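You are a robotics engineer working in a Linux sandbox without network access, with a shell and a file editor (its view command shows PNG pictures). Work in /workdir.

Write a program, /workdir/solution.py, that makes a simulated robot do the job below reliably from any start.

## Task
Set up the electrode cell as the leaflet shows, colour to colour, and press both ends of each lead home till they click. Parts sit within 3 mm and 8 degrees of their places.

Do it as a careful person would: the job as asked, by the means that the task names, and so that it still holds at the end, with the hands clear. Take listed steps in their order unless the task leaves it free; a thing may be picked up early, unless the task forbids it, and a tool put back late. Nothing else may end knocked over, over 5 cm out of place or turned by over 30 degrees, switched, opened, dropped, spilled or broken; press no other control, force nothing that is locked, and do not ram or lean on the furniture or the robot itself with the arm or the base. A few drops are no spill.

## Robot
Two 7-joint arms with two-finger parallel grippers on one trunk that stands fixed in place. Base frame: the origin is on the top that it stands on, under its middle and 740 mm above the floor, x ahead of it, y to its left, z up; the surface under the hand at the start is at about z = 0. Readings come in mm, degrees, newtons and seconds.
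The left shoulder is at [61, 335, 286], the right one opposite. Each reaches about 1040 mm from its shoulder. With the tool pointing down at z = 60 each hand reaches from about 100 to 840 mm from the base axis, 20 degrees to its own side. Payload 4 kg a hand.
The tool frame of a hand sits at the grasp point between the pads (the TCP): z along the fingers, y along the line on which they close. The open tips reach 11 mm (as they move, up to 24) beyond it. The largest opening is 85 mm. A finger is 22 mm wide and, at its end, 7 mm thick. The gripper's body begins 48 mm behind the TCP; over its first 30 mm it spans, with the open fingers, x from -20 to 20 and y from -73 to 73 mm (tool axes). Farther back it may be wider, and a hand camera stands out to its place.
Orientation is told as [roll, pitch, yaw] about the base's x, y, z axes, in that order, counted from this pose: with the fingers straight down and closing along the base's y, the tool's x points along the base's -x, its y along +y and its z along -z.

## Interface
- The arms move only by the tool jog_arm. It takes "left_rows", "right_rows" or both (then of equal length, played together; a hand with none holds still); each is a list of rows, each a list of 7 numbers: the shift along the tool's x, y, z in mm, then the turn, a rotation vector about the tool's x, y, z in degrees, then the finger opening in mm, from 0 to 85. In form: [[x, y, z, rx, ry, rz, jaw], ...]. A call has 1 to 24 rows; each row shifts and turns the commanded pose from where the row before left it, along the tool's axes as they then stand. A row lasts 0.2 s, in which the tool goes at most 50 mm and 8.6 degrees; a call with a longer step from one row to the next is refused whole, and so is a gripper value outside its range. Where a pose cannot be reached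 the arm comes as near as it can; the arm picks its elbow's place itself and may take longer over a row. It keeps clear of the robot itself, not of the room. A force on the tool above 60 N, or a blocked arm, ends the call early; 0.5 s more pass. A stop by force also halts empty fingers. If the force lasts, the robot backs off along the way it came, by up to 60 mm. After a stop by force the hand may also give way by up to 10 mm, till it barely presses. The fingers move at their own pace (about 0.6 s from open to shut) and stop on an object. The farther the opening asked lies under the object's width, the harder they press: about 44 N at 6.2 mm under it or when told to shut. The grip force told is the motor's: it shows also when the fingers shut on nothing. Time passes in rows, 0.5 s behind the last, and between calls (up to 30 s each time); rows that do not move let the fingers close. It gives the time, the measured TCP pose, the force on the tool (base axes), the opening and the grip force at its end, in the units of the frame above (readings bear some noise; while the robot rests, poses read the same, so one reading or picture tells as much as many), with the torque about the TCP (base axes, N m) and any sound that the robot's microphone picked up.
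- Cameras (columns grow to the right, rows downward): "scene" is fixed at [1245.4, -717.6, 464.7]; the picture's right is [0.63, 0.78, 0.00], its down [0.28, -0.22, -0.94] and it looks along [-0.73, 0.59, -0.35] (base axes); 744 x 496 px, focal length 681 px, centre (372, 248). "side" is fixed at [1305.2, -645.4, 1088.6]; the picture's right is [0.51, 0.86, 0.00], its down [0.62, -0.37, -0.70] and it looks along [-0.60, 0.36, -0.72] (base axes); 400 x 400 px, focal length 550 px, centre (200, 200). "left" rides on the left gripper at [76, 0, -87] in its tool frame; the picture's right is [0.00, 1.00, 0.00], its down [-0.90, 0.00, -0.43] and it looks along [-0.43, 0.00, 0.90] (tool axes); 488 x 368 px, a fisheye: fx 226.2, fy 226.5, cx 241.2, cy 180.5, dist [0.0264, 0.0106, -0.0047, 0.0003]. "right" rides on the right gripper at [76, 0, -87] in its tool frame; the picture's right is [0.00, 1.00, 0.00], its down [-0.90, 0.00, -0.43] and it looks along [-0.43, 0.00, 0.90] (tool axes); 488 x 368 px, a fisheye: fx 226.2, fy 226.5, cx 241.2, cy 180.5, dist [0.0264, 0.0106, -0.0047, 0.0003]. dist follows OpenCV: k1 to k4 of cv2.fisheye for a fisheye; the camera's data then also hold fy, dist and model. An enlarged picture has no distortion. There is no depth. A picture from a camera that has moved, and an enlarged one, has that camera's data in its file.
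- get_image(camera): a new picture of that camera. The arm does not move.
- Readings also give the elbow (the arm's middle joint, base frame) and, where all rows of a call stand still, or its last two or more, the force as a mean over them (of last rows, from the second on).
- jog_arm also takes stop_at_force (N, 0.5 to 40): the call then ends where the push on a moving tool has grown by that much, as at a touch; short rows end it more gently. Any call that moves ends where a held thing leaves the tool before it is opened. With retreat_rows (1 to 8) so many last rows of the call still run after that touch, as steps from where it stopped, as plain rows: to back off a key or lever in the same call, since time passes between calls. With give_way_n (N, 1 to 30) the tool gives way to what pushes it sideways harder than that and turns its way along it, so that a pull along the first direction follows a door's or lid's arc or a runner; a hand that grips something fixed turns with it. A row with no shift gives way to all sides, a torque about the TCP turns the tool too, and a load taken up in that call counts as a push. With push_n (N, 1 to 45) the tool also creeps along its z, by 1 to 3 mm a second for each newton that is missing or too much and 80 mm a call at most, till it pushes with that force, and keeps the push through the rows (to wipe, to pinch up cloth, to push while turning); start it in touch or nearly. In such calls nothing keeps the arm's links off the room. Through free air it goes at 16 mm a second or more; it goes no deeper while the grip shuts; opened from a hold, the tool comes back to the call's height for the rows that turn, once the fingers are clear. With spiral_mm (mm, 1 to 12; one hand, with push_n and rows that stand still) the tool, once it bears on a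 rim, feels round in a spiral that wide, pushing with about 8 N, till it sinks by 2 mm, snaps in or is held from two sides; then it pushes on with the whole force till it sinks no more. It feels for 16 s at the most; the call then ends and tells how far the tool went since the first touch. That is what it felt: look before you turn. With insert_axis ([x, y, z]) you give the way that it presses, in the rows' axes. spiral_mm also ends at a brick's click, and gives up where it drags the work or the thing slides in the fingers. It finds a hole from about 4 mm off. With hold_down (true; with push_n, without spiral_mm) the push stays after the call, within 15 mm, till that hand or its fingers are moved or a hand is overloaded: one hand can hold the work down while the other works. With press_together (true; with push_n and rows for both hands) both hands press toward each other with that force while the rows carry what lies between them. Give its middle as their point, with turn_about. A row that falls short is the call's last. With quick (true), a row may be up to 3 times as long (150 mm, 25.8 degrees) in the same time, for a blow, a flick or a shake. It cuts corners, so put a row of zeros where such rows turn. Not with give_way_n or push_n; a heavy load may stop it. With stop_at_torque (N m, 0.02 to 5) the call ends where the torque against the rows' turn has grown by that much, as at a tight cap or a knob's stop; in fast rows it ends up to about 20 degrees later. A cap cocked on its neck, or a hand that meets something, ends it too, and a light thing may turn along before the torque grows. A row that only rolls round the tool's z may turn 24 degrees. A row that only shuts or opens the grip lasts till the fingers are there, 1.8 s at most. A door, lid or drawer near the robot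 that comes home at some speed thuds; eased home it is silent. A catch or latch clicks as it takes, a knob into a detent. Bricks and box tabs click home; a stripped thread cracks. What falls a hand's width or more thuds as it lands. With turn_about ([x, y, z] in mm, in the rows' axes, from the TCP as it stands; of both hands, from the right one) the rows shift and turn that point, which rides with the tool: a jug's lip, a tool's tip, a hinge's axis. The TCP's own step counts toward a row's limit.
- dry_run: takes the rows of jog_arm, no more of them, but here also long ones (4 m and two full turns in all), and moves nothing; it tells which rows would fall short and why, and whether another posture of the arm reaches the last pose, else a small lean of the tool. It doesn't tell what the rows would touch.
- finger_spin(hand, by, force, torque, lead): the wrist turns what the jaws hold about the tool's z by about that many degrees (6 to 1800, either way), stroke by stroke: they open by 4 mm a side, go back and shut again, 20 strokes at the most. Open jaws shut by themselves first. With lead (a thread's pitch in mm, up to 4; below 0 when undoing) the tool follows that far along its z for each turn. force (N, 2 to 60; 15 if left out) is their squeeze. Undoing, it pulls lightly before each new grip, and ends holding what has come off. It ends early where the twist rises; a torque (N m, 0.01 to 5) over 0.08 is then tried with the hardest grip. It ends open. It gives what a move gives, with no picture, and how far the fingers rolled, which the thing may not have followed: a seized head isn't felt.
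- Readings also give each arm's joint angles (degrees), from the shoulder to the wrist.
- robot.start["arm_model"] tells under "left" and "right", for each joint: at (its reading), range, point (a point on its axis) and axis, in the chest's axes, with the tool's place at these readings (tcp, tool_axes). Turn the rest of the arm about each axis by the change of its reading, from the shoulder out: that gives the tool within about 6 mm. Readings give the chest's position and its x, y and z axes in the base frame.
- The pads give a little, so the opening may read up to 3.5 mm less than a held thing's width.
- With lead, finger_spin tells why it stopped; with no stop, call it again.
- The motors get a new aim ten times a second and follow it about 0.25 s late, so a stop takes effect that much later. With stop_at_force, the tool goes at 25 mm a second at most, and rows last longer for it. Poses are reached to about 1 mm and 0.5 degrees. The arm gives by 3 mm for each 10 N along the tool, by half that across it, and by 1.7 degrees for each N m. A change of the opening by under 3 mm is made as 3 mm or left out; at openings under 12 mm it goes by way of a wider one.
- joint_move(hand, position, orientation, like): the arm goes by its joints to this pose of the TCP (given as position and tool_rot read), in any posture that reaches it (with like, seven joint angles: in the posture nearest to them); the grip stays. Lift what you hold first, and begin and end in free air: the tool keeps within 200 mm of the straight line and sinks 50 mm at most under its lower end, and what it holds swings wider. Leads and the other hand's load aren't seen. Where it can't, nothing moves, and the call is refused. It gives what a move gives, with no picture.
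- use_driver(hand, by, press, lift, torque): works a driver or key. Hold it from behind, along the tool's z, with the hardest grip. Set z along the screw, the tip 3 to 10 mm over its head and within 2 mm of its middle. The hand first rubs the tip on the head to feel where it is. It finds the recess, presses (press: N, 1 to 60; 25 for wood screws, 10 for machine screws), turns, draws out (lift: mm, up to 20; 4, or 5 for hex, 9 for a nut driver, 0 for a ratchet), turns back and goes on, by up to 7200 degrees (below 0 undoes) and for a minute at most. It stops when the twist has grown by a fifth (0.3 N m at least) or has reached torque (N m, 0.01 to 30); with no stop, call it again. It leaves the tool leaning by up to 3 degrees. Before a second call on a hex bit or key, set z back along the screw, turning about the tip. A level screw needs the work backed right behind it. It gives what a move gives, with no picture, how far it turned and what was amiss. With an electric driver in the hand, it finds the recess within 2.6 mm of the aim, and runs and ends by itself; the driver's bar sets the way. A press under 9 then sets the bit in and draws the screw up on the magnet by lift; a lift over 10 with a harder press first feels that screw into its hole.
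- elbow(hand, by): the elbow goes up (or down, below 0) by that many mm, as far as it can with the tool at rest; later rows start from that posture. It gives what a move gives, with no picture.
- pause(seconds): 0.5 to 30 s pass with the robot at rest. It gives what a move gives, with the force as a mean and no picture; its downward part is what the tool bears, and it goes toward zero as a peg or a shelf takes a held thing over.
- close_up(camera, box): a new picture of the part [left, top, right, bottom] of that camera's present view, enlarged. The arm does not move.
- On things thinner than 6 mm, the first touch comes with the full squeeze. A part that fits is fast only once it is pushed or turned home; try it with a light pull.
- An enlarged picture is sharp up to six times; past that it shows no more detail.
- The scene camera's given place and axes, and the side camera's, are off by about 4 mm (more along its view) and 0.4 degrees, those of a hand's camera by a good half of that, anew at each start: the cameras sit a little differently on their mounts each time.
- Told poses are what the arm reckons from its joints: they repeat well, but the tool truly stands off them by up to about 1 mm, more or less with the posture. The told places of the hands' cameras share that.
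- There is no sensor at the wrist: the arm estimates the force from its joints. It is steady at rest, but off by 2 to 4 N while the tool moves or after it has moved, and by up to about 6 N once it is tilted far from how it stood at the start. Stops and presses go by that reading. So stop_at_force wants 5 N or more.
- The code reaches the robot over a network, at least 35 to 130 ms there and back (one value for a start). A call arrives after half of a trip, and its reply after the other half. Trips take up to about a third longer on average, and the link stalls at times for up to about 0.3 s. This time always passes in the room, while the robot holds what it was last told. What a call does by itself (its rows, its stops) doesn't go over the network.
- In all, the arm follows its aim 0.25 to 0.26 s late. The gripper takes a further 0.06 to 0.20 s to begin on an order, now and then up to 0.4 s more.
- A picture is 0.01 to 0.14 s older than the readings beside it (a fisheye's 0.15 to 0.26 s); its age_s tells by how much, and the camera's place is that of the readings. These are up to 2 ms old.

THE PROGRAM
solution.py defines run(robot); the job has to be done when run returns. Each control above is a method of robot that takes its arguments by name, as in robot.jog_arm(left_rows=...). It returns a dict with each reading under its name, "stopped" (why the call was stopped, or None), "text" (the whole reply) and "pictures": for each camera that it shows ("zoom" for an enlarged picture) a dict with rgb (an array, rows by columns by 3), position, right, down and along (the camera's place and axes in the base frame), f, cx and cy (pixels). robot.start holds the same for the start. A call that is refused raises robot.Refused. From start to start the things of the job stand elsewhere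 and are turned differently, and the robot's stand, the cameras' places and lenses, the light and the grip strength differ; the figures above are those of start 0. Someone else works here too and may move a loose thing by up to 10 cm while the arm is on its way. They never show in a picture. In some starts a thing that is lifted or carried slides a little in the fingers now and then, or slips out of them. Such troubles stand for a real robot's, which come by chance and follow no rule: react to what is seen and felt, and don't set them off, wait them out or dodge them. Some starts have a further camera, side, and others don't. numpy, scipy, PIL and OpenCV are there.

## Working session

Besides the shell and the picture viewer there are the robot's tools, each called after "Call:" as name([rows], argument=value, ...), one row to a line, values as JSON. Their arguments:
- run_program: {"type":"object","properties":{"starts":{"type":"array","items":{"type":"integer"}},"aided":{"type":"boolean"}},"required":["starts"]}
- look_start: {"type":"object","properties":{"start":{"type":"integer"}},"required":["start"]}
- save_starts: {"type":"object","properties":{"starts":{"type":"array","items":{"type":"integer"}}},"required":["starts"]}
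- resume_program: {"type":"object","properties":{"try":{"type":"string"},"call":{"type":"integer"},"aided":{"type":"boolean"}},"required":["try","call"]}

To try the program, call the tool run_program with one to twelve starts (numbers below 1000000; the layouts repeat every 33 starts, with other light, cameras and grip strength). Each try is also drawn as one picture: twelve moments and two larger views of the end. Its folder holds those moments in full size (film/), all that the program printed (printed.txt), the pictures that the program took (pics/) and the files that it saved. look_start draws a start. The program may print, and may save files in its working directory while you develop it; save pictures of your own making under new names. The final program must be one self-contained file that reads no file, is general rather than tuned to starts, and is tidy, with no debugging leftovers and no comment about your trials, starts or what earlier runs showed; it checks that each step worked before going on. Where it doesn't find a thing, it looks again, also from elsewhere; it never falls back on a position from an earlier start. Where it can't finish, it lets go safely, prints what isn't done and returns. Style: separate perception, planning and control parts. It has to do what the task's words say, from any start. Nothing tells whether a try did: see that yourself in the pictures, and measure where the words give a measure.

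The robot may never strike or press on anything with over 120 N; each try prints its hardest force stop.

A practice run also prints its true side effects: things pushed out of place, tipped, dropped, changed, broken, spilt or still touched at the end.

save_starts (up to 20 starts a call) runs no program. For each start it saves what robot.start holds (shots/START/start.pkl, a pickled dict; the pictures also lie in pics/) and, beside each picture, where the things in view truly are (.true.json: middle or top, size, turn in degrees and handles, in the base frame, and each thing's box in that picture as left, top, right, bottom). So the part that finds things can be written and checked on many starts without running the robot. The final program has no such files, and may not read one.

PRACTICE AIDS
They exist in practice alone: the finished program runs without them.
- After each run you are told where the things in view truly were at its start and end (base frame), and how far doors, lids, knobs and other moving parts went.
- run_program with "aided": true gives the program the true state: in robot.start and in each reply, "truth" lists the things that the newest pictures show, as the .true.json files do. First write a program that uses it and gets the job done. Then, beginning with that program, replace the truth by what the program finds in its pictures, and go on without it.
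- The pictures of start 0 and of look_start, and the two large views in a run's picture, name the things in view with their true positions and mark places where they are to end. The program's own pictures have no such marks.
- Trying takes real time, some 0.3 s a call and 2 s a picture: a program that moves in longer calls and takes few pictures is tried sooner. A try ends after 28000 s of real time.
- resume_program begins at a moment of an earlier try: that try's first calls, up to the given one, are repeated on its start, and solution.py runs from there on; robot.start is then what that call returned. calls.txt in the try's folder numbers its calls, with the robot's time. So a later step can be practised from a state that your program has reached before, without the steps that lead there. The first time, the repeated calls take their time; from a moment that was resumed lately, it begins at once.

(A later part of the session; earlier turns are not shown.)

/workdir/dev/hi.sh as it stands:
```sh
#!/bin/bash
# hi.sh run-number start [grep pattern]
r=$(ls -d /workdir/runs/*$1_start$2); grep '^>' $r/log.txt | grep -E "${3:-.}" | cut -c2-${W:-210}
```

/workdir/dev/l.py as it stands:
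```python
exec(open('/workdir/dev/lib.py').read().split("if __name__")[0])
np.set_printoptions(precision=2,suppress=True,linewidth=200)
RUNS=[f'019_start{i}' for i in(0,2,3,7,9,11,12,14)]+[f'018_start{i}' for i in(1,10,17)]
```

Call:
run_program(starts=[34,37,39,40,42,44,48,50,51,10,16,38], aided=true)

```text
start 34: the program ran to its end; ended at 1023 s after 694 calls; force stops 0; side effects: none; picture: runs/042_start34/film.png
truly, at the start (base frame, mm): glass cell middle [384.0, -242.0, 30.0], turned 9.0 degrees; stirring magnet middle [505.0, -308.0, 6.0], turned 145.0 degrees; cell lid middle [350.0, -343.0, 11.0], turned -107.0 degrees; green electrode middle [260.0, -91.0, 51.0], turned -15.0 degrees; red electrode middle [183.0, -71.0, 51.0], turned -15.0 degrees; blue electrode middle [299.0, -101.0, 51.0], turned -15.0 degrees; yellow gas tube middle [222.0, -81.0, 52.0], turned -15.0 degrees; green connector middle [581.0, -224.0, 6.0], turned -123.0 degrees; green plug middle [879.0, -261.0, 6.0], turned -89.0 degrees; red connector middle [904.0, -32.0, 9.0], turned -4.0 degrees; red plug middle [829.0, -201.0, 6.0], turned 89.0 degrees; blue connector middle [723.0, -42.0, 6.0], turned -126.0 degrees; blue plug middle [844.0, 7.0, 6.0], turned -95.0 degrees; leaflet middle [569.0, 149.0, 133.0], turned 9.0 degrees; potentiostat middle [530.0, -118.0, 56.0], turned 0.0 degrees; electrode holder middle [241.0, -86.0, 27.0], turned -15.0 degrees
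truly, at the end (base frame, mm): glass cell middle [456.0, -118.0, 65.0], turned 59.0 degrees; stirring magnet middle [456.0, -117.0, 45.0], turned 147.0 degrees; cell lid middle [456.0, -105.0, 98.0], turned 2.0 degrees; green electrode middle [443.0, -131.0, 106.0], turned -58.0 degrees; red electrode middle [470.0, -130.0, 106.0], turned -155.0 degrees; blue electrode middle [469.0, -103.0, 106.0], turned -58.0 degrees; yellow gas tube middle [442.0, -104.0, 107.0], turned -78.0 degrees; green connector middle [438.0, -132.0, 148.0], turned 163.0 degrees; green plug middle [558.0, -189.0, 48.0], turned 180.0 degrees; red connector middle [473.0, -129.0, 148.0], turned 29.0 degrees; red plug middle [600.0, -189.0, 48.0], turned 0.0 degrees; blue connector middle [466.0, -102.0, 148.0], turned 162.0 degrees; blue plug middle [642.0, -189.0, 48.0], turned 180.0 degrees; green lead middle [497.0, -150.0, 74.0]; electrode holder middle [241.0, -86.0, 27.0], turned -15.0 degrees; blue lead middle [503.0, -183.0, 71.0]

start 37: the program ran to its end; ended at 1163 s after 785 calls; force stops 0; side effects: none; picture: runs/042_start37/film.png
truly, at the start (base frame, mm): glass cell middle [408.0, -267.0, 30.0], turned -161.0 degrees; stirring magnet middle [521.0, -284.0, 6.0], turned -133.0 degrees; cell lid middle [280.0, -226.0, 11.0], turned 0.0 degrees; green electrode middle [253.0, -47.0, 51.0], turned -28.0 degrees; red electrode middle [182.0, -9.0, 51.0], turned -28.0 degrees; blue electrode middle [288.0, -65.0, 51.0], turned -28.0 degrees; yellow gas tube middle [217.0, -28.0, 52.0], turned -28.0 degrees; green connector middle [716.0, -122.0, 8.0], turned 34.0 degrees; green plug middle [708.0, -281.0, 6.0], turned -126.0 degrees; red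 connector middle [813.0, -239.0, 7.0], turned -81.0 degrees; red plug middle [847.0, -167.0, 6.0], turned -91.0 degrees; blue connector middle [763.0, -33.0, 7.0], turned -91.0 degrees; blue plug middle [790.0, -110.0, 6.0], turned 87.0 degrees; leaflet middle [529.0, 199.0, 133.0], turned -9.0 degrees; electrode holder middle [235.0, -37.0, 27.0], turned -28.0 degrees; potentiostat middle [530.0, -118.0, 56.0], turned 0.0 degrees
truly, at the end (base frame, mm): glass cell middle [455.0, -118.0, 65.0], turned -113.0 degrees; stirring magnet middle [455.0, -118.0, 45.0], turned -110.0 degrees; cell lid middle [455.0, -106.0, 98.0], turned -1.0 degrees; green electrode middle [442.0, -132.0, 106.0], turned -59.0 degrees; red electrode middle [468.0, -132.0, 106.0], turned -32.0 degrees; blue electrode middle [469.0, -105.0, 106.0], turned -83.0 degrees; yellow gas tube middle [441.0, -104.0, 107.0], turned -29.0 degrees; green connector middle [440.0, -135.0, 148.0], turned -119.0 degrees; green plug middle [558.0, -189.0, 48.0], turned 1.0 degrees; red connector middle [467.0, -131.0, 148.0], turned -152.0 degrees; red plug middle [600.0, -189.0, 48.0], turned 180.0 degrees; blue connector middle [473.0, -103.0, 148.0], turned 39.0 degrees; blue plug middle [642.0, -189.0, 48.0], turned 180.0 degrees; green lead middle [466.0, -202.0, 65.0]; red lead middle [479.0, -206.0, 67.0]; electrode holder middle [235.0, -37.0, 27.0], turned -28.0 degrees

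start 39: the program ran to its end; ended at 2507 s after 1550 calls; force stops 0; side effects: none; picture: runs/042_start39/film.png
truly, at the start (base frame, mm): glass cell middle [429.0, -262.0, 30.0], turned 90.0 degrees; stirring magnet middle [677.0, -294.0, 6.0], turned -83.0 degrees; cell lid middle [199.0, -236.0, 11.0], turned 177.0 degrees; green electrode middle [325.0, -129.0, 51.0], turned -1.0 degrees; red electrode middle [245.0, -128.0, 51.0], turned -1.0 degrees; blue electrode middle [365.0, -129.0, 51.0], turned -1.0 degrees; yellow gas tube middle [285.0, -128.0, 52.0], turned -1.0 degrees; green connector middle [778.0, -341.0, 7.0], turned -64.0 degrees; green plug middle [823.0, -238.0, 6.0], turned -81.0 degrees; red connector middle [708.0, -230.0, 8.0], turned 94.0 degrees; red plug middle [856.0, -148.0, 6.0], turned 136.0 degrees; blue connector middle [845.0, -43.0, 8.0], turned 78.0 degrees; blue plug middle [943.0, 8.0, 6.0], turned 102.0 degrees; leaflet middle [558.0, 165.0, 133.0], turned 2.0 degrees; electrode holder middle [305.0, -129.0, 27.0], turned -1.0 degrees; potentiostat middle [630.0, -118.0, 56.0], turned 0.0 degrees
truly, at the end (base frame, mm): glass cell middle [557.0, -126.0, 69.0], turned 63.0 degrees; stirring magnet middle [552.0, -112.0, 49.0], turned -15.0 degrees; cell lid middle [712.0, -284.0, 43.0], turned 99.0 degrees; green electrode middle [725.0, -298.0, 17.0], turned 100.0 degrees; red electrode middle [734.0, -272.0, 13.0], turned -90.0 degrees; blue electrode middle [747.0, -403.0, -162.0], turned -9.0 degrees; yellow gas tube middle [549.0, -270.0, 6.0], turned 25.0 degrees; green connector middle [767.0, -294.0, 12.0], turned -73.0 degrees; green plug middle [657.0, -192.0, 48.0],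 turned 179.0 degrees; red connector middle [775.0, -270.0, 7.0], turned -85.0 degrees; red plug middle [699.0, -191.0, 48.0], turned 180.0 degrees; blue connector middle [729.0, -422.0, -129.0], turned 82.0 degrees; blue plug middle [741.0, -192.0, 48.0], turned 12.0 degrees; electrode holder middle [304.0, -128.0, 27.0], turned -1.0 degrees
Given up, as the blue connector isn't found. Not done: blue connector

start 40: the program ran to its end; ended at 837 s after 615 calls; force stops 0; side effects: none; picture: runs/042_start40/film.png
truly, at the start (base frame, mm): glass cell middle [433.0, 9.0, 30.0], turned 107.0 degrees; stirring magnet middle [635.0, -223.0, 6.0], turned 139.0 degrees; cell lid middle [356.0, -307.0, 11.0], turned 31.0 degrees; green electrode middle [257.0, -155.0, 51.0], turned -10.0 degrees; red electrode middle [179.0, -141.0, 51.0], turned -10.0 degrees; blue electrode middle [297.0, -163.0, 51.0], turned -10.0 degrees; yellow gas tube middle [218.0, -148.0, 52.0], turned -10.0 degrees; green connector middle [723.0, -254.0, 7.0], turned -114.0 degrees; green plug middle [799.0, -233.0, 6.0], turned -88.0 degrees; red connector middle [720.0, -213.0, 8.0], turned 139.0 degrees; red plug middle [844.0, -197.0, 6.0], turned -134.0 degrees; blue connector middle [841.0, -381.0, 8.0], turned 128.0 degrees; blue plug middle [809.0, -48.0, 6.0], turned 113.0 degrees; leaflet middle [508.0, 207.0, 133.0], turned 14.0 degrees; potentiostat middle [530.0, -118.0, 56.0], turned 0.0 degrees; electrode holder middle [238.0, -152.0, 27.0], turned -10.0 degrees
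truly, at the end (base frame, mm): glass cell middle [542.0, -13.0, 28.0], turned 84.0 degrees; stirring magnet middle [635.0, -223.0, 6.0], turned 139.0 degrees; cell lid middle [356.0, -307.0, 11.0], turned 31.0 degrees; green electrode middle [257.0, -155.0, 51.0], turned -10.0 degrees; red electrode middle [179.0, -141.0, 51.0], turned -10.0 degrees; blue electrode middle [297.0, -163.0, 51.0], turned -10.0 degrees; yellow gas tube middle [218.0, -148.0, 52.0], turned -10.0 degrees; green connector middle [723.0, -254.0, 7.0], turned -114.0 degrees; green plug middle [799.0, -233.0, 6.0], turned -88.0 degrees; red connector middle [720.0, -213.0, 8.0], turned 139.0 degrees; red plug middle [844.0, -197.0, 6.0], turned -134.0 degrees; blue connector middle [841.0, -381.0, 8.0], turned 128.0 degrees; blue plug middle [809.0, -48.0, 6.0], turned 113.0 degrees; electrode holder middle [238.0, -152.0, 27.0], turned -10.0 degrees
Given up, as the glass isn't found. Not done: glass, magnet, lid, yellow electrode, blue electrode, red electrode, green electrode, blue connector, green connector, red connector, blue plug, green plug, red plug

start 42: the program ran to its end; ended at 1109 s after 747 calls; force stops 0; side effects: none; picture: runs/042_start42/film.png
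truly, at the start (base frame, mm): glass cell middle [594.0, -279.0, 30.0], turned -172.0 degrees; stirring magnet middle [265.0, -306.0, 6.0], turned -68.0 degrees; cell lid middle [258.0, -11.0, 11.0], turned 36.0 degrees; green electrode middle [267.0, -200.0, 51.0], turned -8.0 degrees; red electrode middle [188.0, -189.0, 51.0], turned -8.0 degrees; blue electrode middle [307.0, -205.0, 51.0], turned -8.0 degrees; yellow gas tube middle [227.0, -194.0, 52.0], turned -8.0 degrees; green connector middle [719.0, -163.0, 7.0], turned -39.0 degrees; green plug middle [839.0, -313.0, 6.0], turned -126.0 degrees; red connector middle [624.0, 13.0, 6.0], turned -173.0 degrees; red plug middle [818.0, -218.0, 6.0], turned 77.0 degrees; blue connector middle [746.0, -285.0, 6.0], turned -47.0 degrees; blue plug middle [820.0, -82.0, 6.0], turned 104.0 degrees; leaflet middle [633.0, 183.0, 133.0], turned -4.0 degrees; potentiostat middle [530.0, -118.0, 56.0], turned 0.0 degrees; electrode holder middle [247.0, -197.0, 27.0], turned -8.0 degrees
truly, at the end (base frame, mm): glass cell middle [455.0, -117.0, 65.0], turned -163.0 degrees; stirring magnet middle [455.0, -116.0, 45.0], turned -19.0 degrees; cell lid middle [455.0, -105.0, 98.0], turned 1.0 degrees; green electrode middle [441.0, -130.0, 106.0], turned 103.0 degrees; red electrode middle [469.0, -130.0, 106.0], turned -137.0 degrees; blue electrode middle [468.0, -103.0, 106.0], turned -14.0 degrees; yellow gas tube middle [442.0, -104.0, 107.0], turned 30.0 degrees; green connector middle [443.0, -130.0, 148.0], turned -17.0 degrees; green plug middle [558.0, -189.0, 48.0], turned 0.0 degrees; red connector middle [466.0, -128.0, 148.0], turned 152.0 degrees; red plug middle [600.0, -189.0, 48.0], turned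 0.0 degrees; blue connector middle [464.0, -101.0, 148.0], turned 179.0 degrees; blue plug middle [642.0, -189.0, 48.0], turned 180.0 degrees; blue lead middle [518.0, -196.0, 70.0]; red lead middle [527.0, -165.0, 64.0]; green lead middle [542.0, -197.0, 63.0]

start 44: the program ran to its end; ended at 2605 s after 1595 calls; force stops 0; side effects: green clip on the floor; green plug on the floor; picture: runs/042_start44/film.png
truly, at the start (base frame, mm): glass cell middle [693.0, 260.0, 30.0], turned 50.0 degrees; stirring magnet middle [373.0, 182.0, 6.0], turned -122.0 degrees; cell lid middle [789.0, 291.0, 11.0], turned -13.0 degrees; green electrode middle [821.0, 128.0, 51.0], turned -178.0 degrees; red electrode middle [900.0, 130.0, 51.0], turned -178.0 degrees; blue electrode middle [781.0, 126.0, 51.0], turned -178.0 degrees; yellow gas tube middle [860.0, 129.0, 52.0], turned -178.0 degrees; green connector middle [349.0, 326.0, 7.0], turned -10.0 degrees; green plug middle [333.0, 359.0, 6.0], turned 74.0 degrees; red connector middle [618.0, 227.0, 7.0], turned -170.0 degrees; red plug middle [270.0, 199.0, 6.0], turned -95.0 degrees; blue connector middle [357.0, 50.0, 7.0], turned -144.0 degrees; blue plug middle [257.0, -2.0, 6.0], turned -104.0 degrees; blue lead middle [213.0, 42.0, 3.0]; potentiostat middle [570.0, 118.0, 56.0], turned 180.0 degrees; green lead middle [323.0, 291.0, 5.0]
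truly, at the end (base frame, mm): glass cell middle [645.0, 118.0, 65.0], turned 38.0 degrees; stirring magnet middle [642.0, 116.0, 45.0], turned -150.0 degrees; cell lid middle [652.0, 108.0, 98.0], turned -147.0 degrees; green electrode middle [650.0, 137.0, 106.0], turned -161.0 degrees; red electrode middle [627.0, 122.0, 106.0], turned 101.0 degrees; blue electrode middle [422.0, 308.0, 6.0], turned 4.0 degrees; yellow gas tube middle [664.0, 115.0, 107.0], turned 107.0 degrees; green connector middle [420.0, 582.0, -730.0], turned -17.0 degrees; green plug middle [374.0, 341.0, -734.0], turned -143.0 degrees; red connector middle [629.0, 125.0, 148.0], turned 45.0 degrees; red plug middle [634.0, 394.0, 6.0], turned -70.0 degrees; blue connector middle [644.0, 121.0, 116.0], turned 118.0 degrees; blue plug middle [716.0, 394.0, 6.0], turned 3.0 degrees
Given up, as the blue connector isn't found. Not done: blue connector, green connector, blue plug, green plug, red plug

start 48: the program ran to its end; ended at 1145 s after 739 calls; force stops 0; side effects: none; picture: runs/042_start48/film.png
truly, at the start (base frame, mm): glass cell middle [342.0, -323.0, 30.0], turned 52.0 degrees; stirring magnet middle [96.0, -203.0, 6.0], turned -171.0 degrees; cell lid middle [562.0, -312.0, 11.0], turned 125.0 degrees; green electrode middle [268.0, -154.0, 51.0], turned 32.0 degrees; red electrode middle [200.0, -197.0, 51.0], turned 32.0 degrees; blue electrode middle [302.0, -133.0, 51.0], turned 32.0 degrees; yellow gas tube middle [234.0, -176.0, 52.0], turned 32.0 degrees; green connector middle [725.0, -145.0, 8.0], turned -45.0 degrees; green plug middle [848.0, -241.0, 6.0], turned -106.0 degrees; red connector middle [778.0, -19.0, 7.0],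 turned -122.0 degrees; red plug middle [774.0, -227.0, 6.0], turned 66.0 degrees; blue connector middle [744.0, -41.0, 7.0], turned 89.0 degrees; blue plug middle [844.0, 5.0, 6.0], turned 89.0 degrees; leaflet middle [656.0, 170.0, 133.0], turned -12.0 degrees; potentiostat middle [530.0, -118.0, 56.0], turned 0.0 degrees; electrode holder middle [251.0, -165.0, 27.0], turned 32.0 degrees
truly, at the end (base frame, mm): glass cell middle [456.0, -117.0, 65.0], turned 113.0 degrees; stirring magnet middle [456.0, -116.0, 45.0], turned 162.0 degrees; cell lid middle [456.0, -105.0, 98.0], turned 2.0 degrees; green electrode middle [444.0, -130.0, 106.0], turned -12.0 degrees; red electrode middle [471.0, -129.0, 106.0], turned -42.0 degrees; blue electrode middle [469.0, -103.0, 106.0], turned 7.0 degrees; yellow gas tube middle [443.0, -104.0, 107.0], turned 93.0 degrees; green connector middle [440.0, -130.0, 148.0], turned 179.0 degrees; green plug middle [558.0, -189.0, 48.0], turned 179.0 degrees; red connector middle [470.0, -133.0, 148.0], turned -94.0 degrees; red plug middle [600.0, -190.0, 48.0], turned -1.0 degrees; blue connector middle [464.0, -100.0, 148.0], turned 161.0 degrees; blue plug middle [642.0, -189.0, 48.0], turned 2.0 degrees; electrode holder middle [251.0, -165.0, 27.0], turned 33.0 degrees; blue lead middle [508.0, -193.0, 77.0]; green lead middle [471.0, -207.0, 52.0]

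start 50: the program ran to its end; ended at 1338 s after 845 calls; force stops 3, the hardest at 68 N; side effects: potentiostat was pushed out of place; picture: runs/042_start50/film.png
truly, at the start (base frame, mm): glass cell middle [470.0, -265.0, 30.0], turned -44.0 degrees; stirring magnet middle [391.0, -305.0, 6.0], turned -173.0 degrees; cell lid middle [216.0, -274.0, 11.0], turned 103.0 degrees; green electrode middle [265.0, -33.0, 51.0], turned 23.0 degrees; red electrode middle [191.0, -63.0, 51.0], turned 23.0 degrees; blue electrode middle [302.0, -17.0, 51.0], turned 23.0 degrees; yellow gas tube middle [228.0, -48.0, 52.0], turned 23.0 degrees; green connector middle [726.0, -246.0, 6.0], turned -154.0 degrees; green plug middle [844.0, -203.0, 7.0], turned -107.0 degrees; red connector middle [764.0, -89.0, 7.0], turned -138.0 degrees; red plug middle [774.0, -234.0, 6.0], turned 111.0 degrees; blue connector middle [572.0, -224.0, 6.0], turned -84.0 degrees; blue plug middle [844.0, -32.0, 6.0], turned 86.0 degrees; potentiostat middle [530.0, -118.0, 56.0], turned 0.0 degrees; leaflet middle [610.0, 175.0, 133.0], turned -12.0 degrees; electrode holder middle [247.0, -40.0, 27.0], turned 23.0 degrees
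truly, at the end (base frame, mm): glass cell middle [426.0, -153.0, 65.0], turned -25.0 degrees; stirring magnet middle [427.0, -152.0, 45.0], turned 155.0 degrees; cell lid middle [430.0, -142.0, 98.0], turned -19.0 degrees; green electrode middle [409.0, -163.0, 106.0], turned 27.0 degrees; red electrode middle [435.0, -170.0, 106.0], turned -88.0 degrees; blue electrode middle [443.0, -145.0, 106.0], turned -46.0 degrees; yellow gas tube middle [417.0, -136.0, 107.0], turned -74.0 degrees; green connector middle [407.0, -165.0, 148.0], turned -140.0 degrees; green plug middle [498.0, -257.0, 48.0], turned 158.0 degrees; red connector middle [435.0, -174.0, 148.0], turned -83.0 degrees; red plug middle [576.0, -340.0, 9.0], turned -138.0 degrees; blue connector middle [442.0, -142.0, 148.0], turned 105.0 degrees; blue plug middle [381.0, -308.0, 6.0], turned -158.0 degrees; green lead middle [481.0, -263.0, 73.0]; blue lead middle [451.0, -223.0, 46.0]; electrode holder middle [246.0, -40.0, 27.0], turned 23.0 degrees
Given up, as the sockets aren't found. Not done: blue plug, red plug

start 51: the program ran to its end; ended at 611 s after 425 calls; force stops 0; side effects: none; picture: runs/042_start51/film.png
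truly, at the start (base frame, mm): glass cell middle [654.0, -277.0, 30.0], turned 9.0 degrees; stirring magnet middle [745.0, -297.0, 6.0], turned 119.0 degrees; cell lid middle [379.0, -316.0, 11.0], turned 45.0 degrees; green electrode middle [297.0, -102.0, 51.0], turned -11.0 degrees; red electrode middle [219.0, -87.0, 51.0], turned -11.0 degrees; blue electrode middle [337.0, -110.0, 51.0], turned -11.0 degrees; yellow gas tube middle [258.0, -94.0, 52.0], turned -11.0 degrees; green connector middle [766.0, -80.0, 8.0], turned -115.0 degrees; green plug middle [796.0, -343.0, 6.0], turned -86.0 degrees; red connector middle [511.0, 22.0, 8.0], turned -165.0 degrees; red plug middle [768.0, -174.0, 6.0], turned 94.0 degrees; blue connector middle [784.0, -34.0, 8.0], turned 162.0 degrees; blue plug middle [894.0, 6.0, 6.0], turned 98.0 degrees; leaflet middle [484.0, 180.0, 133.0], turned -8.0 degrees; electrode holder middle [278.0, -98.0, 27.0], turned -11.0 degrees; potentiostat middle [580.0, -118.0, 56.0], turned 0.0 degrees
truly, at the end (base frame, mm): glass cell middle [506.0, -118.0, 65.0], turned 0.0 degrees; stirring magnet middle [504.0, -118.0, 45.0], turned 179.0 degrees; cell lid middle [379.0, -316.0, 11.0], turned 45.0 degrees; green electrode middle [297.0, -102.0, 51.0], turned -11.0 degrees; red electrode middle [219.0, -87.0, 51.0], turned -11.0 degrees; blue electrode middle [337.0, -110.0, 51.0], turned -11.0 degrees; yellow gas tube middle [258.0, -94.0, 52.0], turned -11.0 degrees; green connector middle [766.0, -80.0, 8.0], turned -115.0 degrees; green plug middle [796.0, -343.0, 6.0], turned -86.0 degrees; red connector middle [511.0, 22.0, 8.0], turned -165.0 degrees; red plug middle [768.0, -174.0, 6.0], turned 94.0 degrees; blue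 connector middle [784.0, -34.0, 8.0], turned 162.0 degrees; blue plug middle [894.0, 6.0, 6.0], turned 98.0 degrees; electrode holder middle [278.0, -98.0, 27.0], turned -11.0 degrees
Given up, as the magnet doesn't get to the middle of the glass. Not done: magnet, lid, yellow electrode, blue electrode, red electrode, green electrode, blue connector, green connector, red connector, blue plug, green plug, red plug

start 10: the program ran to its end; ended at 2125 s after 1396 calls; force stops 0; side effects: none; picture: runs/042_start10/film.png
truly, at the start (base frame, mm): glass cell middle [726.0, -291.0, 30.0], turned 32.0 degrees; stirring magnet middle [506.0, 52.0, 6.0], turned -16.0 degrees; cell lid middle [262.0, -329.0, 11.0], turned -12.0 degrees; green electrode middle [385.0, -198.0, 51.0], turned -25.0 degrees; red electrode middle [312.0, -164.0, 51.0], turned -25.0 degrees; blue electrode middle [421.0, -214.0, 51.0], turned -25.0 degrees; yellow gas tube middle [348.0, -181.0, 52.0], turned -25.0 degrees; green connector middle [877.0, -317.0, 8.0], turned 167.0 degrees; green plug middle [1005.0, -247.0, 6.0], turned -108.0 degrees; red connector middle [489.0, 98.0, 7.0], turned -67.0 degrees; red plug middle [803.0, -22.0, 6.0], turned 110.0 degrees; blue connector middle [845.0, -43.0, 8.0], turned 78.0 degrees; blue plug middle [943.0, 3.0, 6.0], turned 80.0 degrees; electrode holder middle [367.0, -189.0, 27.0], turned -25.0 degrees; potentiostat middle [630.0, -118.0, 56.0], turned 0.0 degrees
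truly, at the end (base frame, mm): glass cell middle [555.0, -118.0, 65.0], turned 74.0 degrees; stirring magnet middle [554.0, -117.0, 45.0], turned -50.0 degrees; cell lid middle [555.0, -106.0, 98.0], turned -1.0 degrees; green electrode middle [542.0, -131.0, 106.0], turned -59.0 degrees; red electrode middle [549.0, -153.0, 71.0], turned -178.0 degrees; blue electrode middle [569.0, -105.0, 106.0], turned -101.0 degrees; yellow gas tube middle [542.0, -104.0, 107.0], turned -24.0 degrees; green connector middle [540.0, -128.0, 148.0], turned 116.0 degrees; green plug middle [658.0, -189.0, 48.0], turned -180.0 degrees; red connector middle [577.0, -150.0, 103.0], turned 126.0 degrees; red plug middle [700.0, -189.0, 48.0], turned 0.0 degrees; blue connector middle [572.0, -105.0, 148.0], turned 1.0 degrees; blue plug middle [742.0, -189.0, 48.0], turned -180.0 degrees; electrode holder middle [367.0, -189.0, 27.0], turned -24.0 degrees
Given up, as the hand can't get at the red connector. Not done: red connector

start 16: the program ran to its end; ended at 1234 s after 828 calls; force stops 0; side effects: none; picture: runs/042_start16/film.png
truly, at the start (base frame, mm): glass cell middle [276.0, -17.0, 30.0], turned 99.0 degrees; stirring magnet middle [428.0, 7.0, 6.0], turned 158.0 degrees; cell lid middle [478.0, -283.0, 11.0], turned 48.0 degrees; green electrode middle [267.0, -226.0, 51.0], turned 9.0 degrees; red electrode middle [188.0, -239.0, 51.0], turned 9.0 degrees; blue electrode middle [306.0, -219.0, 51.0], turned 9.0 degrees; yellow gas tube middle [227.0, -232.0, 52.0], turned 9.0 degrees; green connector middle [622.0, -16.0, 8.0], turned 152.0 degrees; green plug middle [714.0, -290.0, 6.0], turned -109.0 degrees; red connector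 middle [587.0, -324.0, 7.0], turned -156.0 degrees; red plug middle [811.0, -239.0, 6.0], turned 118.0 degrees; blue connector middle [481.0, 6.0, 8.0], turned 51.0 degrees; blue plug middle [733.0, -84.0, 6.0], turned 82.0 degrees; potentiostat middle [530.0, -118.0, 56.0], turned 0.0 degrees; leaflet middle [480.0, 166.0, 133.0], turned -7.0 degrees; blue lead middle [648.0, -50.0, 5.0]
truly, at the end (base frame, mm): glass cell middle [455.0, -117.0, 65.0], turned 111.0 degrees; stirring magnet middle [456.0, -116.0, 45.0], turned 169.0 degrees; cell lid middle [456.0, -104.0, 98.0], turned 0.0 degrees; green electrode middle [442.0, -130.0, 106.0], turned -50.0 degrees; red electrode middle [468.0, -130.0, 106.0], turned -107.0 degrees; blue electrode middle [469.0, -103.0, 106.0], turned 56.0 degrees; yellow gas tube middle [442.0, -103.0, 107.0], turned -45.0 degrees; green connector middle [441.0, -134.0, 148.0], turned -106.0 degrees; green plug middle [470.0, -305.0, 6.0], turned 147.0 degrees; red connector middle [1948.0, 442.0, 9.0], turned 123.0 degrees; red plug middle [2090.0, 262.0, 6.0], turned 89.0 degrees; blue connector middle [464.0, -100.0, 148.0], turned 146.0 degrees; blue plug middle [461.0, -26.0, 6.0], turned 159.0 degrees; green lead middle [424.0, -174.0, 57.0]; electrode holder middle [247.0, -228.0, 27.0], turned 10.0 degrees; blue lead middle [404.0, -8.0, 60.0]
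Given up, as the red connector isn't found. Not done: red connector, blue plug, green plug, red plug

start 38: the program ran to its end; ended at 1288 s after 860 calls; force stops 0; side effects: green clip on the floor; green plug on the floor; picture: runs/042_start38/film.png
truly, at the start (base frame, mm): glass cell middle [289.0, -285.0, 30.0], turned 67.0 degrees; stirring magnet middle [608.0, -212.0, 6.0], turned -109.0 degrees; cell lid middle [421.0, -255.0, 11.0], turned -99.0 degrees; green electrode middle [268.0, -156.0, 51.0], turned -19.0 degrees; red electrode middle [192.0, -130.0, 51.0], turned -19.0 degrees; blue electrode middle [306.0, -168.0, 51.0], turned -19.0 degrees; yellow gas tube middle [230.0, -143.0, 52.0], turned -19.0 degrees; green connector middle [734.0, -246.0, 7.0], turned 167.0 degrees; green plug middle [843.0, -203.0, 6.0], turned -91.0 degrees; red connector middle [655.0, -10.0, 8.0], turned -27.0 degrees; red plug middle [859.0, -147.0, 6.0], turned 96.0 degrees; blue connector middle [518.0, 28.0, 8.0], turned 86.0 degrees; blue plug middle [801.0, -18.0, 6.0], turned 96.0 degrees; leaflet middle [594.0, 219.0, 133.0], turned -1.0 degrees; potentiostat middle [530.0, -118.0, 56.0], turned 0.0 degrees; blue lead middle [682.0, -11.0, 4.0]
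truly, at the end (base frame, mm): glass cell middle [455.0, -117.0, 65.0], turned 13.0 degrees; stirring magnet middle [455.0, -118.0, 45.0], turned -103.0 degrees; cell lid middle [455.0, -105.0, 98.0], turned -2.0 degrees; green electrode middle [440.0, -130.0, 106.0], turned -91.0 degrees; red electrode middle [467.0, -131.0, 106.0], turned -117.0 degrees; blue electrode middle [468.0, -104.0, 106.0], turned -66.0 degrees; yellow gas tube middle [441.0, -103.0, 107.0], turned -120.0 degrees; green connector middle [-1405.0, -1356.0, -734.0], turned 164.0 degrees; green plug middle [-1541.0, -1061.0, -734.0], turned 173.0 degrees; red connector middle [465.0, -133.0, 147.0], turned -136.0 degrees; red plug middle [494.0, -283.0, 8.0], turned 20.0 degrees; blue connector middle [471.0, -103.0, 148.0], turned 10.0 degrees; blue plug middle [435.0, -287.0, 6.0], turned 48.0 degrees; red lead middle [407.0, -196.0, 43.0]; electrode holder middle [249.0, -149.0, 27.0], turned -19.0 degrees; blue lead middle [532.0, -203.0, 63.0]
Given up, as the green connector isn't found. Not done: green connector, blue plug, green plug, red plug
```

```bash
cd /workdir; python3 dev/sum.py 042 | cut -c1-1500
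```

```text
10: gls ma lis ye be re ge bcF.. rc.. gcF.. gpF.. rp.. bp.. gcHFF..#854[isn't in its seat] gcF#889[something is under fingers] gcFFFRRRRRRRRRR...P rcFF.....#1239[isn't in its seat] rc#1270[hand can't get at red connector] rcH#1305[fingers don't hold cable] rc#1326[hand can't get at red connector] rc#1350[hand can't get at red connector] rc#1374[hand can't get at red connector] rc#1395[hand can't get at red connector]  | ['1395'] end cpu 180 clock 2124.8 Given up, as the hand can't get at the red connector. Not done: red connector
16: gl ma li ye be res ge REFUSED joint_move was refused: it found no way there; nothing moved REFUSED joint_move was refused: it found no way there; nothing moved REFUSED joint_move was refused: it found no way there; nothing moved REFUSED joint_move was refused: it found no way there; nothing moved REFUSED joint_move was refused: it found no way there; nothing moved REFUSED joint_move was refused: it found no way there; nothing moved REFUSED joint_move was refused: it found no way there; nothing moved REFUSED joint_move was refused: it found no way there; nothing moved REFUSED joint_move was refused: it found no way there; nothing moved REFUSED joint_move was refused: it found no way there; nothing moved bcFF.. gcF.. rc???#516[isn't found] rc#549[isn't found] rc??#601[isn't found] rc??#653[isn't found] rc#686[isn't found] rc??#732[isn't found] rc??#784[isn't found] rc#817[isn't found]  | ['817'] end cpu 70 clock 1233.8 Given up, as the red connector isn't found. Not done: red connector, blue plug, green plug, red plug
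34: gl ma li ye be re ge bcF.. gcF.. rcF.. gp.. rp.. bp..  | ['693'] end cpu 62 clock 1022.6 
37: gl ma li ye be re ge bcF.. gcF.. rcF... gpF.. rpF.. bpF..  | ['784'] end cpu 68 clock 1163.2 
38: gl#68[isn't where it was] gl ma lis yes be re ge bcFFF.. rcF.. gc???#540[isn't found] gc??#585[isn't found] gc#618[isn't found] gc??#667[isn't found] gc??#718[isn't found] gc??#769[isn't found] gc??#820[isn't found] gc?#859[isn't found]  | ['859'] end cpu 77 clock 1288.3 Given up, as the green connector isn't found. Not done: green connector, blue plug, green plug, red plug
39: gl#68[isn't where it was] gl ma li ye be re ge bc#282[hand can't get at blue connector] bc#307[hand can't get at blue connector] rcFF#380[arm was stopped on its way] gc.. rcHFF.. bcF.. gpF.. rpFH...P#934[doesn't click] rp.P bp.. bc?HF#1136[fingers don't hold blue connector] bcHH#1202[fingers don't hold cable] bcFF#1258[arm was stopped on its way] bc?????#1340[isn't found] bc????#1409[isn't found] bc????#1480[isn't found] bc????#1549[isn't found]  | ['1549'] end cpu 193 clock 2507.0 Given up, as the blue connector isn't found. Not done: blue connector
40: gl#74[has slipped out] gl???????????#170[isn't found] gl????????#245[isn't found] gl???????#317[isn't found] gl???????#389[isn't found] gl????????#464[isn't found] gl????????#539[isn't found] gl????????#614[isn't found]  | ['614'] end cpu 50 clock 836.7 Given up, as the glass isn't found. Not done: glass, magnet, lid, yellow electrode, blue electrode, red electrode, green electrode, blue connector, green connector, red connector, blue plug, green plu
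42: gl maF li ye be re ge bc.. rcFF.. gcF.. gpF.. rp.. bp..  | ['746'] end cpu 67 clock 1109.4 
44: gl ma.n li#138[isn't where it was] lis ye bes re ge bc........#399[has slipped out] bc???????#495[isn't found] REFUSED joint_move was refused: it found no way there; nothing moved REFUSED joint_move was refused: it found no way there; nothing moved REFUSED joint_move was refused: it found no way there; nothing moved REFUSED joint_move was refused: it found no way there; nothing moved REFUSED joint_move was refused: it found no way there; nothing moved REFUSED joint_move was refused: it found no way there; nothing moved REFUSED joint_move was refused: it found no way there; nothing moved REFUSED joint_move was refused: it found no way there; nothing moved REFUSED joint_move was refused: it found no way there; nothing moved rcRR.. gcF#632[something is in hand's way] gcB#695[has moved in fingers] bcB????#773[isn't found] bc???F??F??????#1016[isn't found] gcF#1070[something is under fingers] gcFF#1124[something is under fingers] bc????#1194[isn't found] bc????#1267[isn't found] REFUSED joint_move was refused: it found no way there; nothing moved gcFFF#1384[has slipped out] gc??#1435[isn't found] bc?????#1515[isn't found] bc????#1584[isn't found]  | ['1584'] end cpu 191 clock 2605.2 Given up, as the blue connector isn't found. Not done: blue connector, green connector, blue plug, green plug, red plug
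48: gl maF li ye be re ge bcFF.. gcF.. rcF.. gp.. rp.. bp..  | ['738'] end cpu 68 clock 1145.3 
50: gl ma#103[fingers don't hold magnet] ma? li ye be re ge bcF.... rcF.. gcF.. gp.. rpFF#704[arm was stopped on its way] rpB#724[sockets aren't found] bp#734[sockets aren't found] bp#744[sockets aren't found] rp#754[sockets aren't found] rp#764[sockets aren't found] bp#774[sockets aren't found] bp#784[sockets aren't found] rp#794[sockets aren't found] rp#804[sockets aren't found] bp#814[sockets aren't found] bp#824[sockets aren't found] rp#834[sockets aren't found] rp#844[sockets aren't found]  | ['844'] end cpu 80 clock 1337.6 Given up, as the sockets aren't found. Not done: blue plug, red plug
51: gl#68[isn't where it was] gl ma#115[isn't where it was] ma#128[isn't where it was] ma?#150[isn't where it was] ma????#196[isn't where it was] ma#209[isn't where it was] ma?????????#284[isn't found] ma???#337[isn't where it was] ma?.n.n.n#424[doesn't get to middle of glass]  | ['424'] end cpu 41 clock 610.7 Given up, as the magnet doesn't get to the middle of the glass. Not done: magnet, lid, yellow electrode, blue electrode, red electrode, green electrode, blue connector, green connector, red connector,
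```

```bash
cd /workdir; W=170 dev/hi.sh 042 51 | sed -n '14,75p'; python3 dev/ov.py 6 0.55 042_51:0068,0115,0128,0150,0196,0209,0337,0110,0113,0123,0126,0145
```

```text
 sketch red connector [506.   28.8   7.5]z[0.79, 0.61, 0.01]y-7.0 true#18 [511, 22, 8] y-165 t90
      share 0.50
      share 0.44
      share 0.72
      share 0.24
#24 inspect potentiostat = True [ 581.3 -114.1   -0. ]z[0.0, 0.0, 1.0]y-0.4 d[ 6.   1.8 -0. ] true#24 [580, -118, 56] y0 t0 
 calib [ 0. -0.  2.] [-0.0, 0.02, 0.0] [[509.1, -118.2, 45.7]] [[508.6, -118.4, 46.7]]
#45 calibrate   
      share 0.83
      share 0.57
      share 0.82
      share 0.60
#51 inspect potentiostat = True [ 583.7 -117.    -0.2]z[-0.0, -0.0, 1.0]y-0.1 d[ 2.4 -2.9 -0.2] true#51 [580, -118, 56] y0 t0 
#52 align_scene_camera   
      share 0.25
      share 0.36
      share 0.44
      share 0.28
#58 inspect holder = True [280.9 -95.3   0.3]z[-0.0, -0.0, 1.0]y-11.2 d[ 7.9 -1.8  0.2] true#58 [278, -98, 27] y-11 t0 
      share 0.79
      share 0.45
      share 0.80
      share 0.10
 #64 inspect glass = True [ 657.2 -276.7    0.8]z[-0.0, -0.0, 1.0]y0.2 d[ 2.6 -1.4  0.7] true#64 [654, -277, 30] y9 t0 
 #64 plan_install glass = Plan(0.6 tilt 15 G[-1.3 -2.2 52.8] to [ 508.7 -116.9   34.8]z[-0.0, -0.0, 1.0]y29.9) 
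      share 0.12
  #68 refine glass = False [ 657.2 -276.7    0.8]z[-0.0, -0.0, 1.0]y0.2  true#68 [654, -277, 30] y9 t0 
 #68 take glass TROUBLE the glass isn't where it was true#68 [654, -277, 30] y9 t0
#68 attempt glass TROUBLE the glass isn't where it was true#68 [654, -277, 30] y9 t0
      share 0.59
      share 0.39
      share 0.75
      share 0.15
 #74 inspect potentiostat = True [ 577.  -113.9   -0. ]z[0.0, -0.0, 1.0]y-0.1 d[-6.7  3.1  0.2] true#74 [580, -118, 56] y0 t0 
      share 0.00
 #77 check glass = False [ 657.2 -276.7    0.8]z[-0.0, -0.0, 1.0]y0.2  true#77 [654, -277, 30] y9 t0 
      share 0.09
      share 0.48
      share 0.86
      share 0.11
 #83 inspect glass = True [ 650.7 -273.4   -0.4]z[0.0, 0.0, 1.0]y0.2 d[-6.5  3.3 -1.2] true#83 [654, -277, 30] y9 t0 
 #83 plan_install glass = Plan(0.7 tilt -15 G[-1.3  2.2 58.3] to [ 502.  -113.8   35. ]z[0.0, -0.0, 1.0]y-10.1) 
      share 0.85
  #87 refine glass = True [ 649.1 -276.6   -0.3]z[-0.0, -0.0, 1.0]y0.3 d[-1.6 -3.2  0.1] true#87 [654, -277, 30] y9 t0 
 #92 take glass  
      share 0.26
  #95 in_hand glass = [12.4 -0.2 57.8]z[-0.26, -0.0, -0.96]y119.1 
  #102 let_go glass  [ 502.9 -114.6   35. ]z[-0.01, 0.0, 1.0]y-10.0  true#102 [505, -117, 65] y0 t0 
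 #102 insert glass = False 
      share 0.87
 #105 check glass = True [ 500.7 -115.1   35. ]z[0.0, -0.0, 1.0]y-0.1 d[-2.1 -0.5 -0. ] true#105 [505, -117, 65] y0 t0 
#105 attempt glass  
      share 0.47
      share 0.69
      share 0.94
      share 0.93
 #111 inspect magnet = True [ 742.1 -293.4    0.4]z[0.0, -0.0, 1.0]y0.4 d[-0.9 -2.1 -9. ] true#111 [745, -297, 6] y119 t0 
 #111 plan_install magnet = Plan(1.5 tilt 0 G[ 0.   0.  28.9] to [ 500.7 -115.1   53. ]z[0.0, -0.0, 1.0]y9.9) 
      share 0.08
  #115 refine magnet = False [ 742.1 -293.4    0.4]z[0.0, -0.0, 1.0]y0.4  true#115 [745, -297, 6] y119 t0 
 #115 take magnet TROUBLE the magnet isn't where it was true#115 [745, -297, 6] y119 t0
#115 attempt magnet TROUBLE the magnet isn't where it was true#115 [745, -297, 6] y119 t0
```

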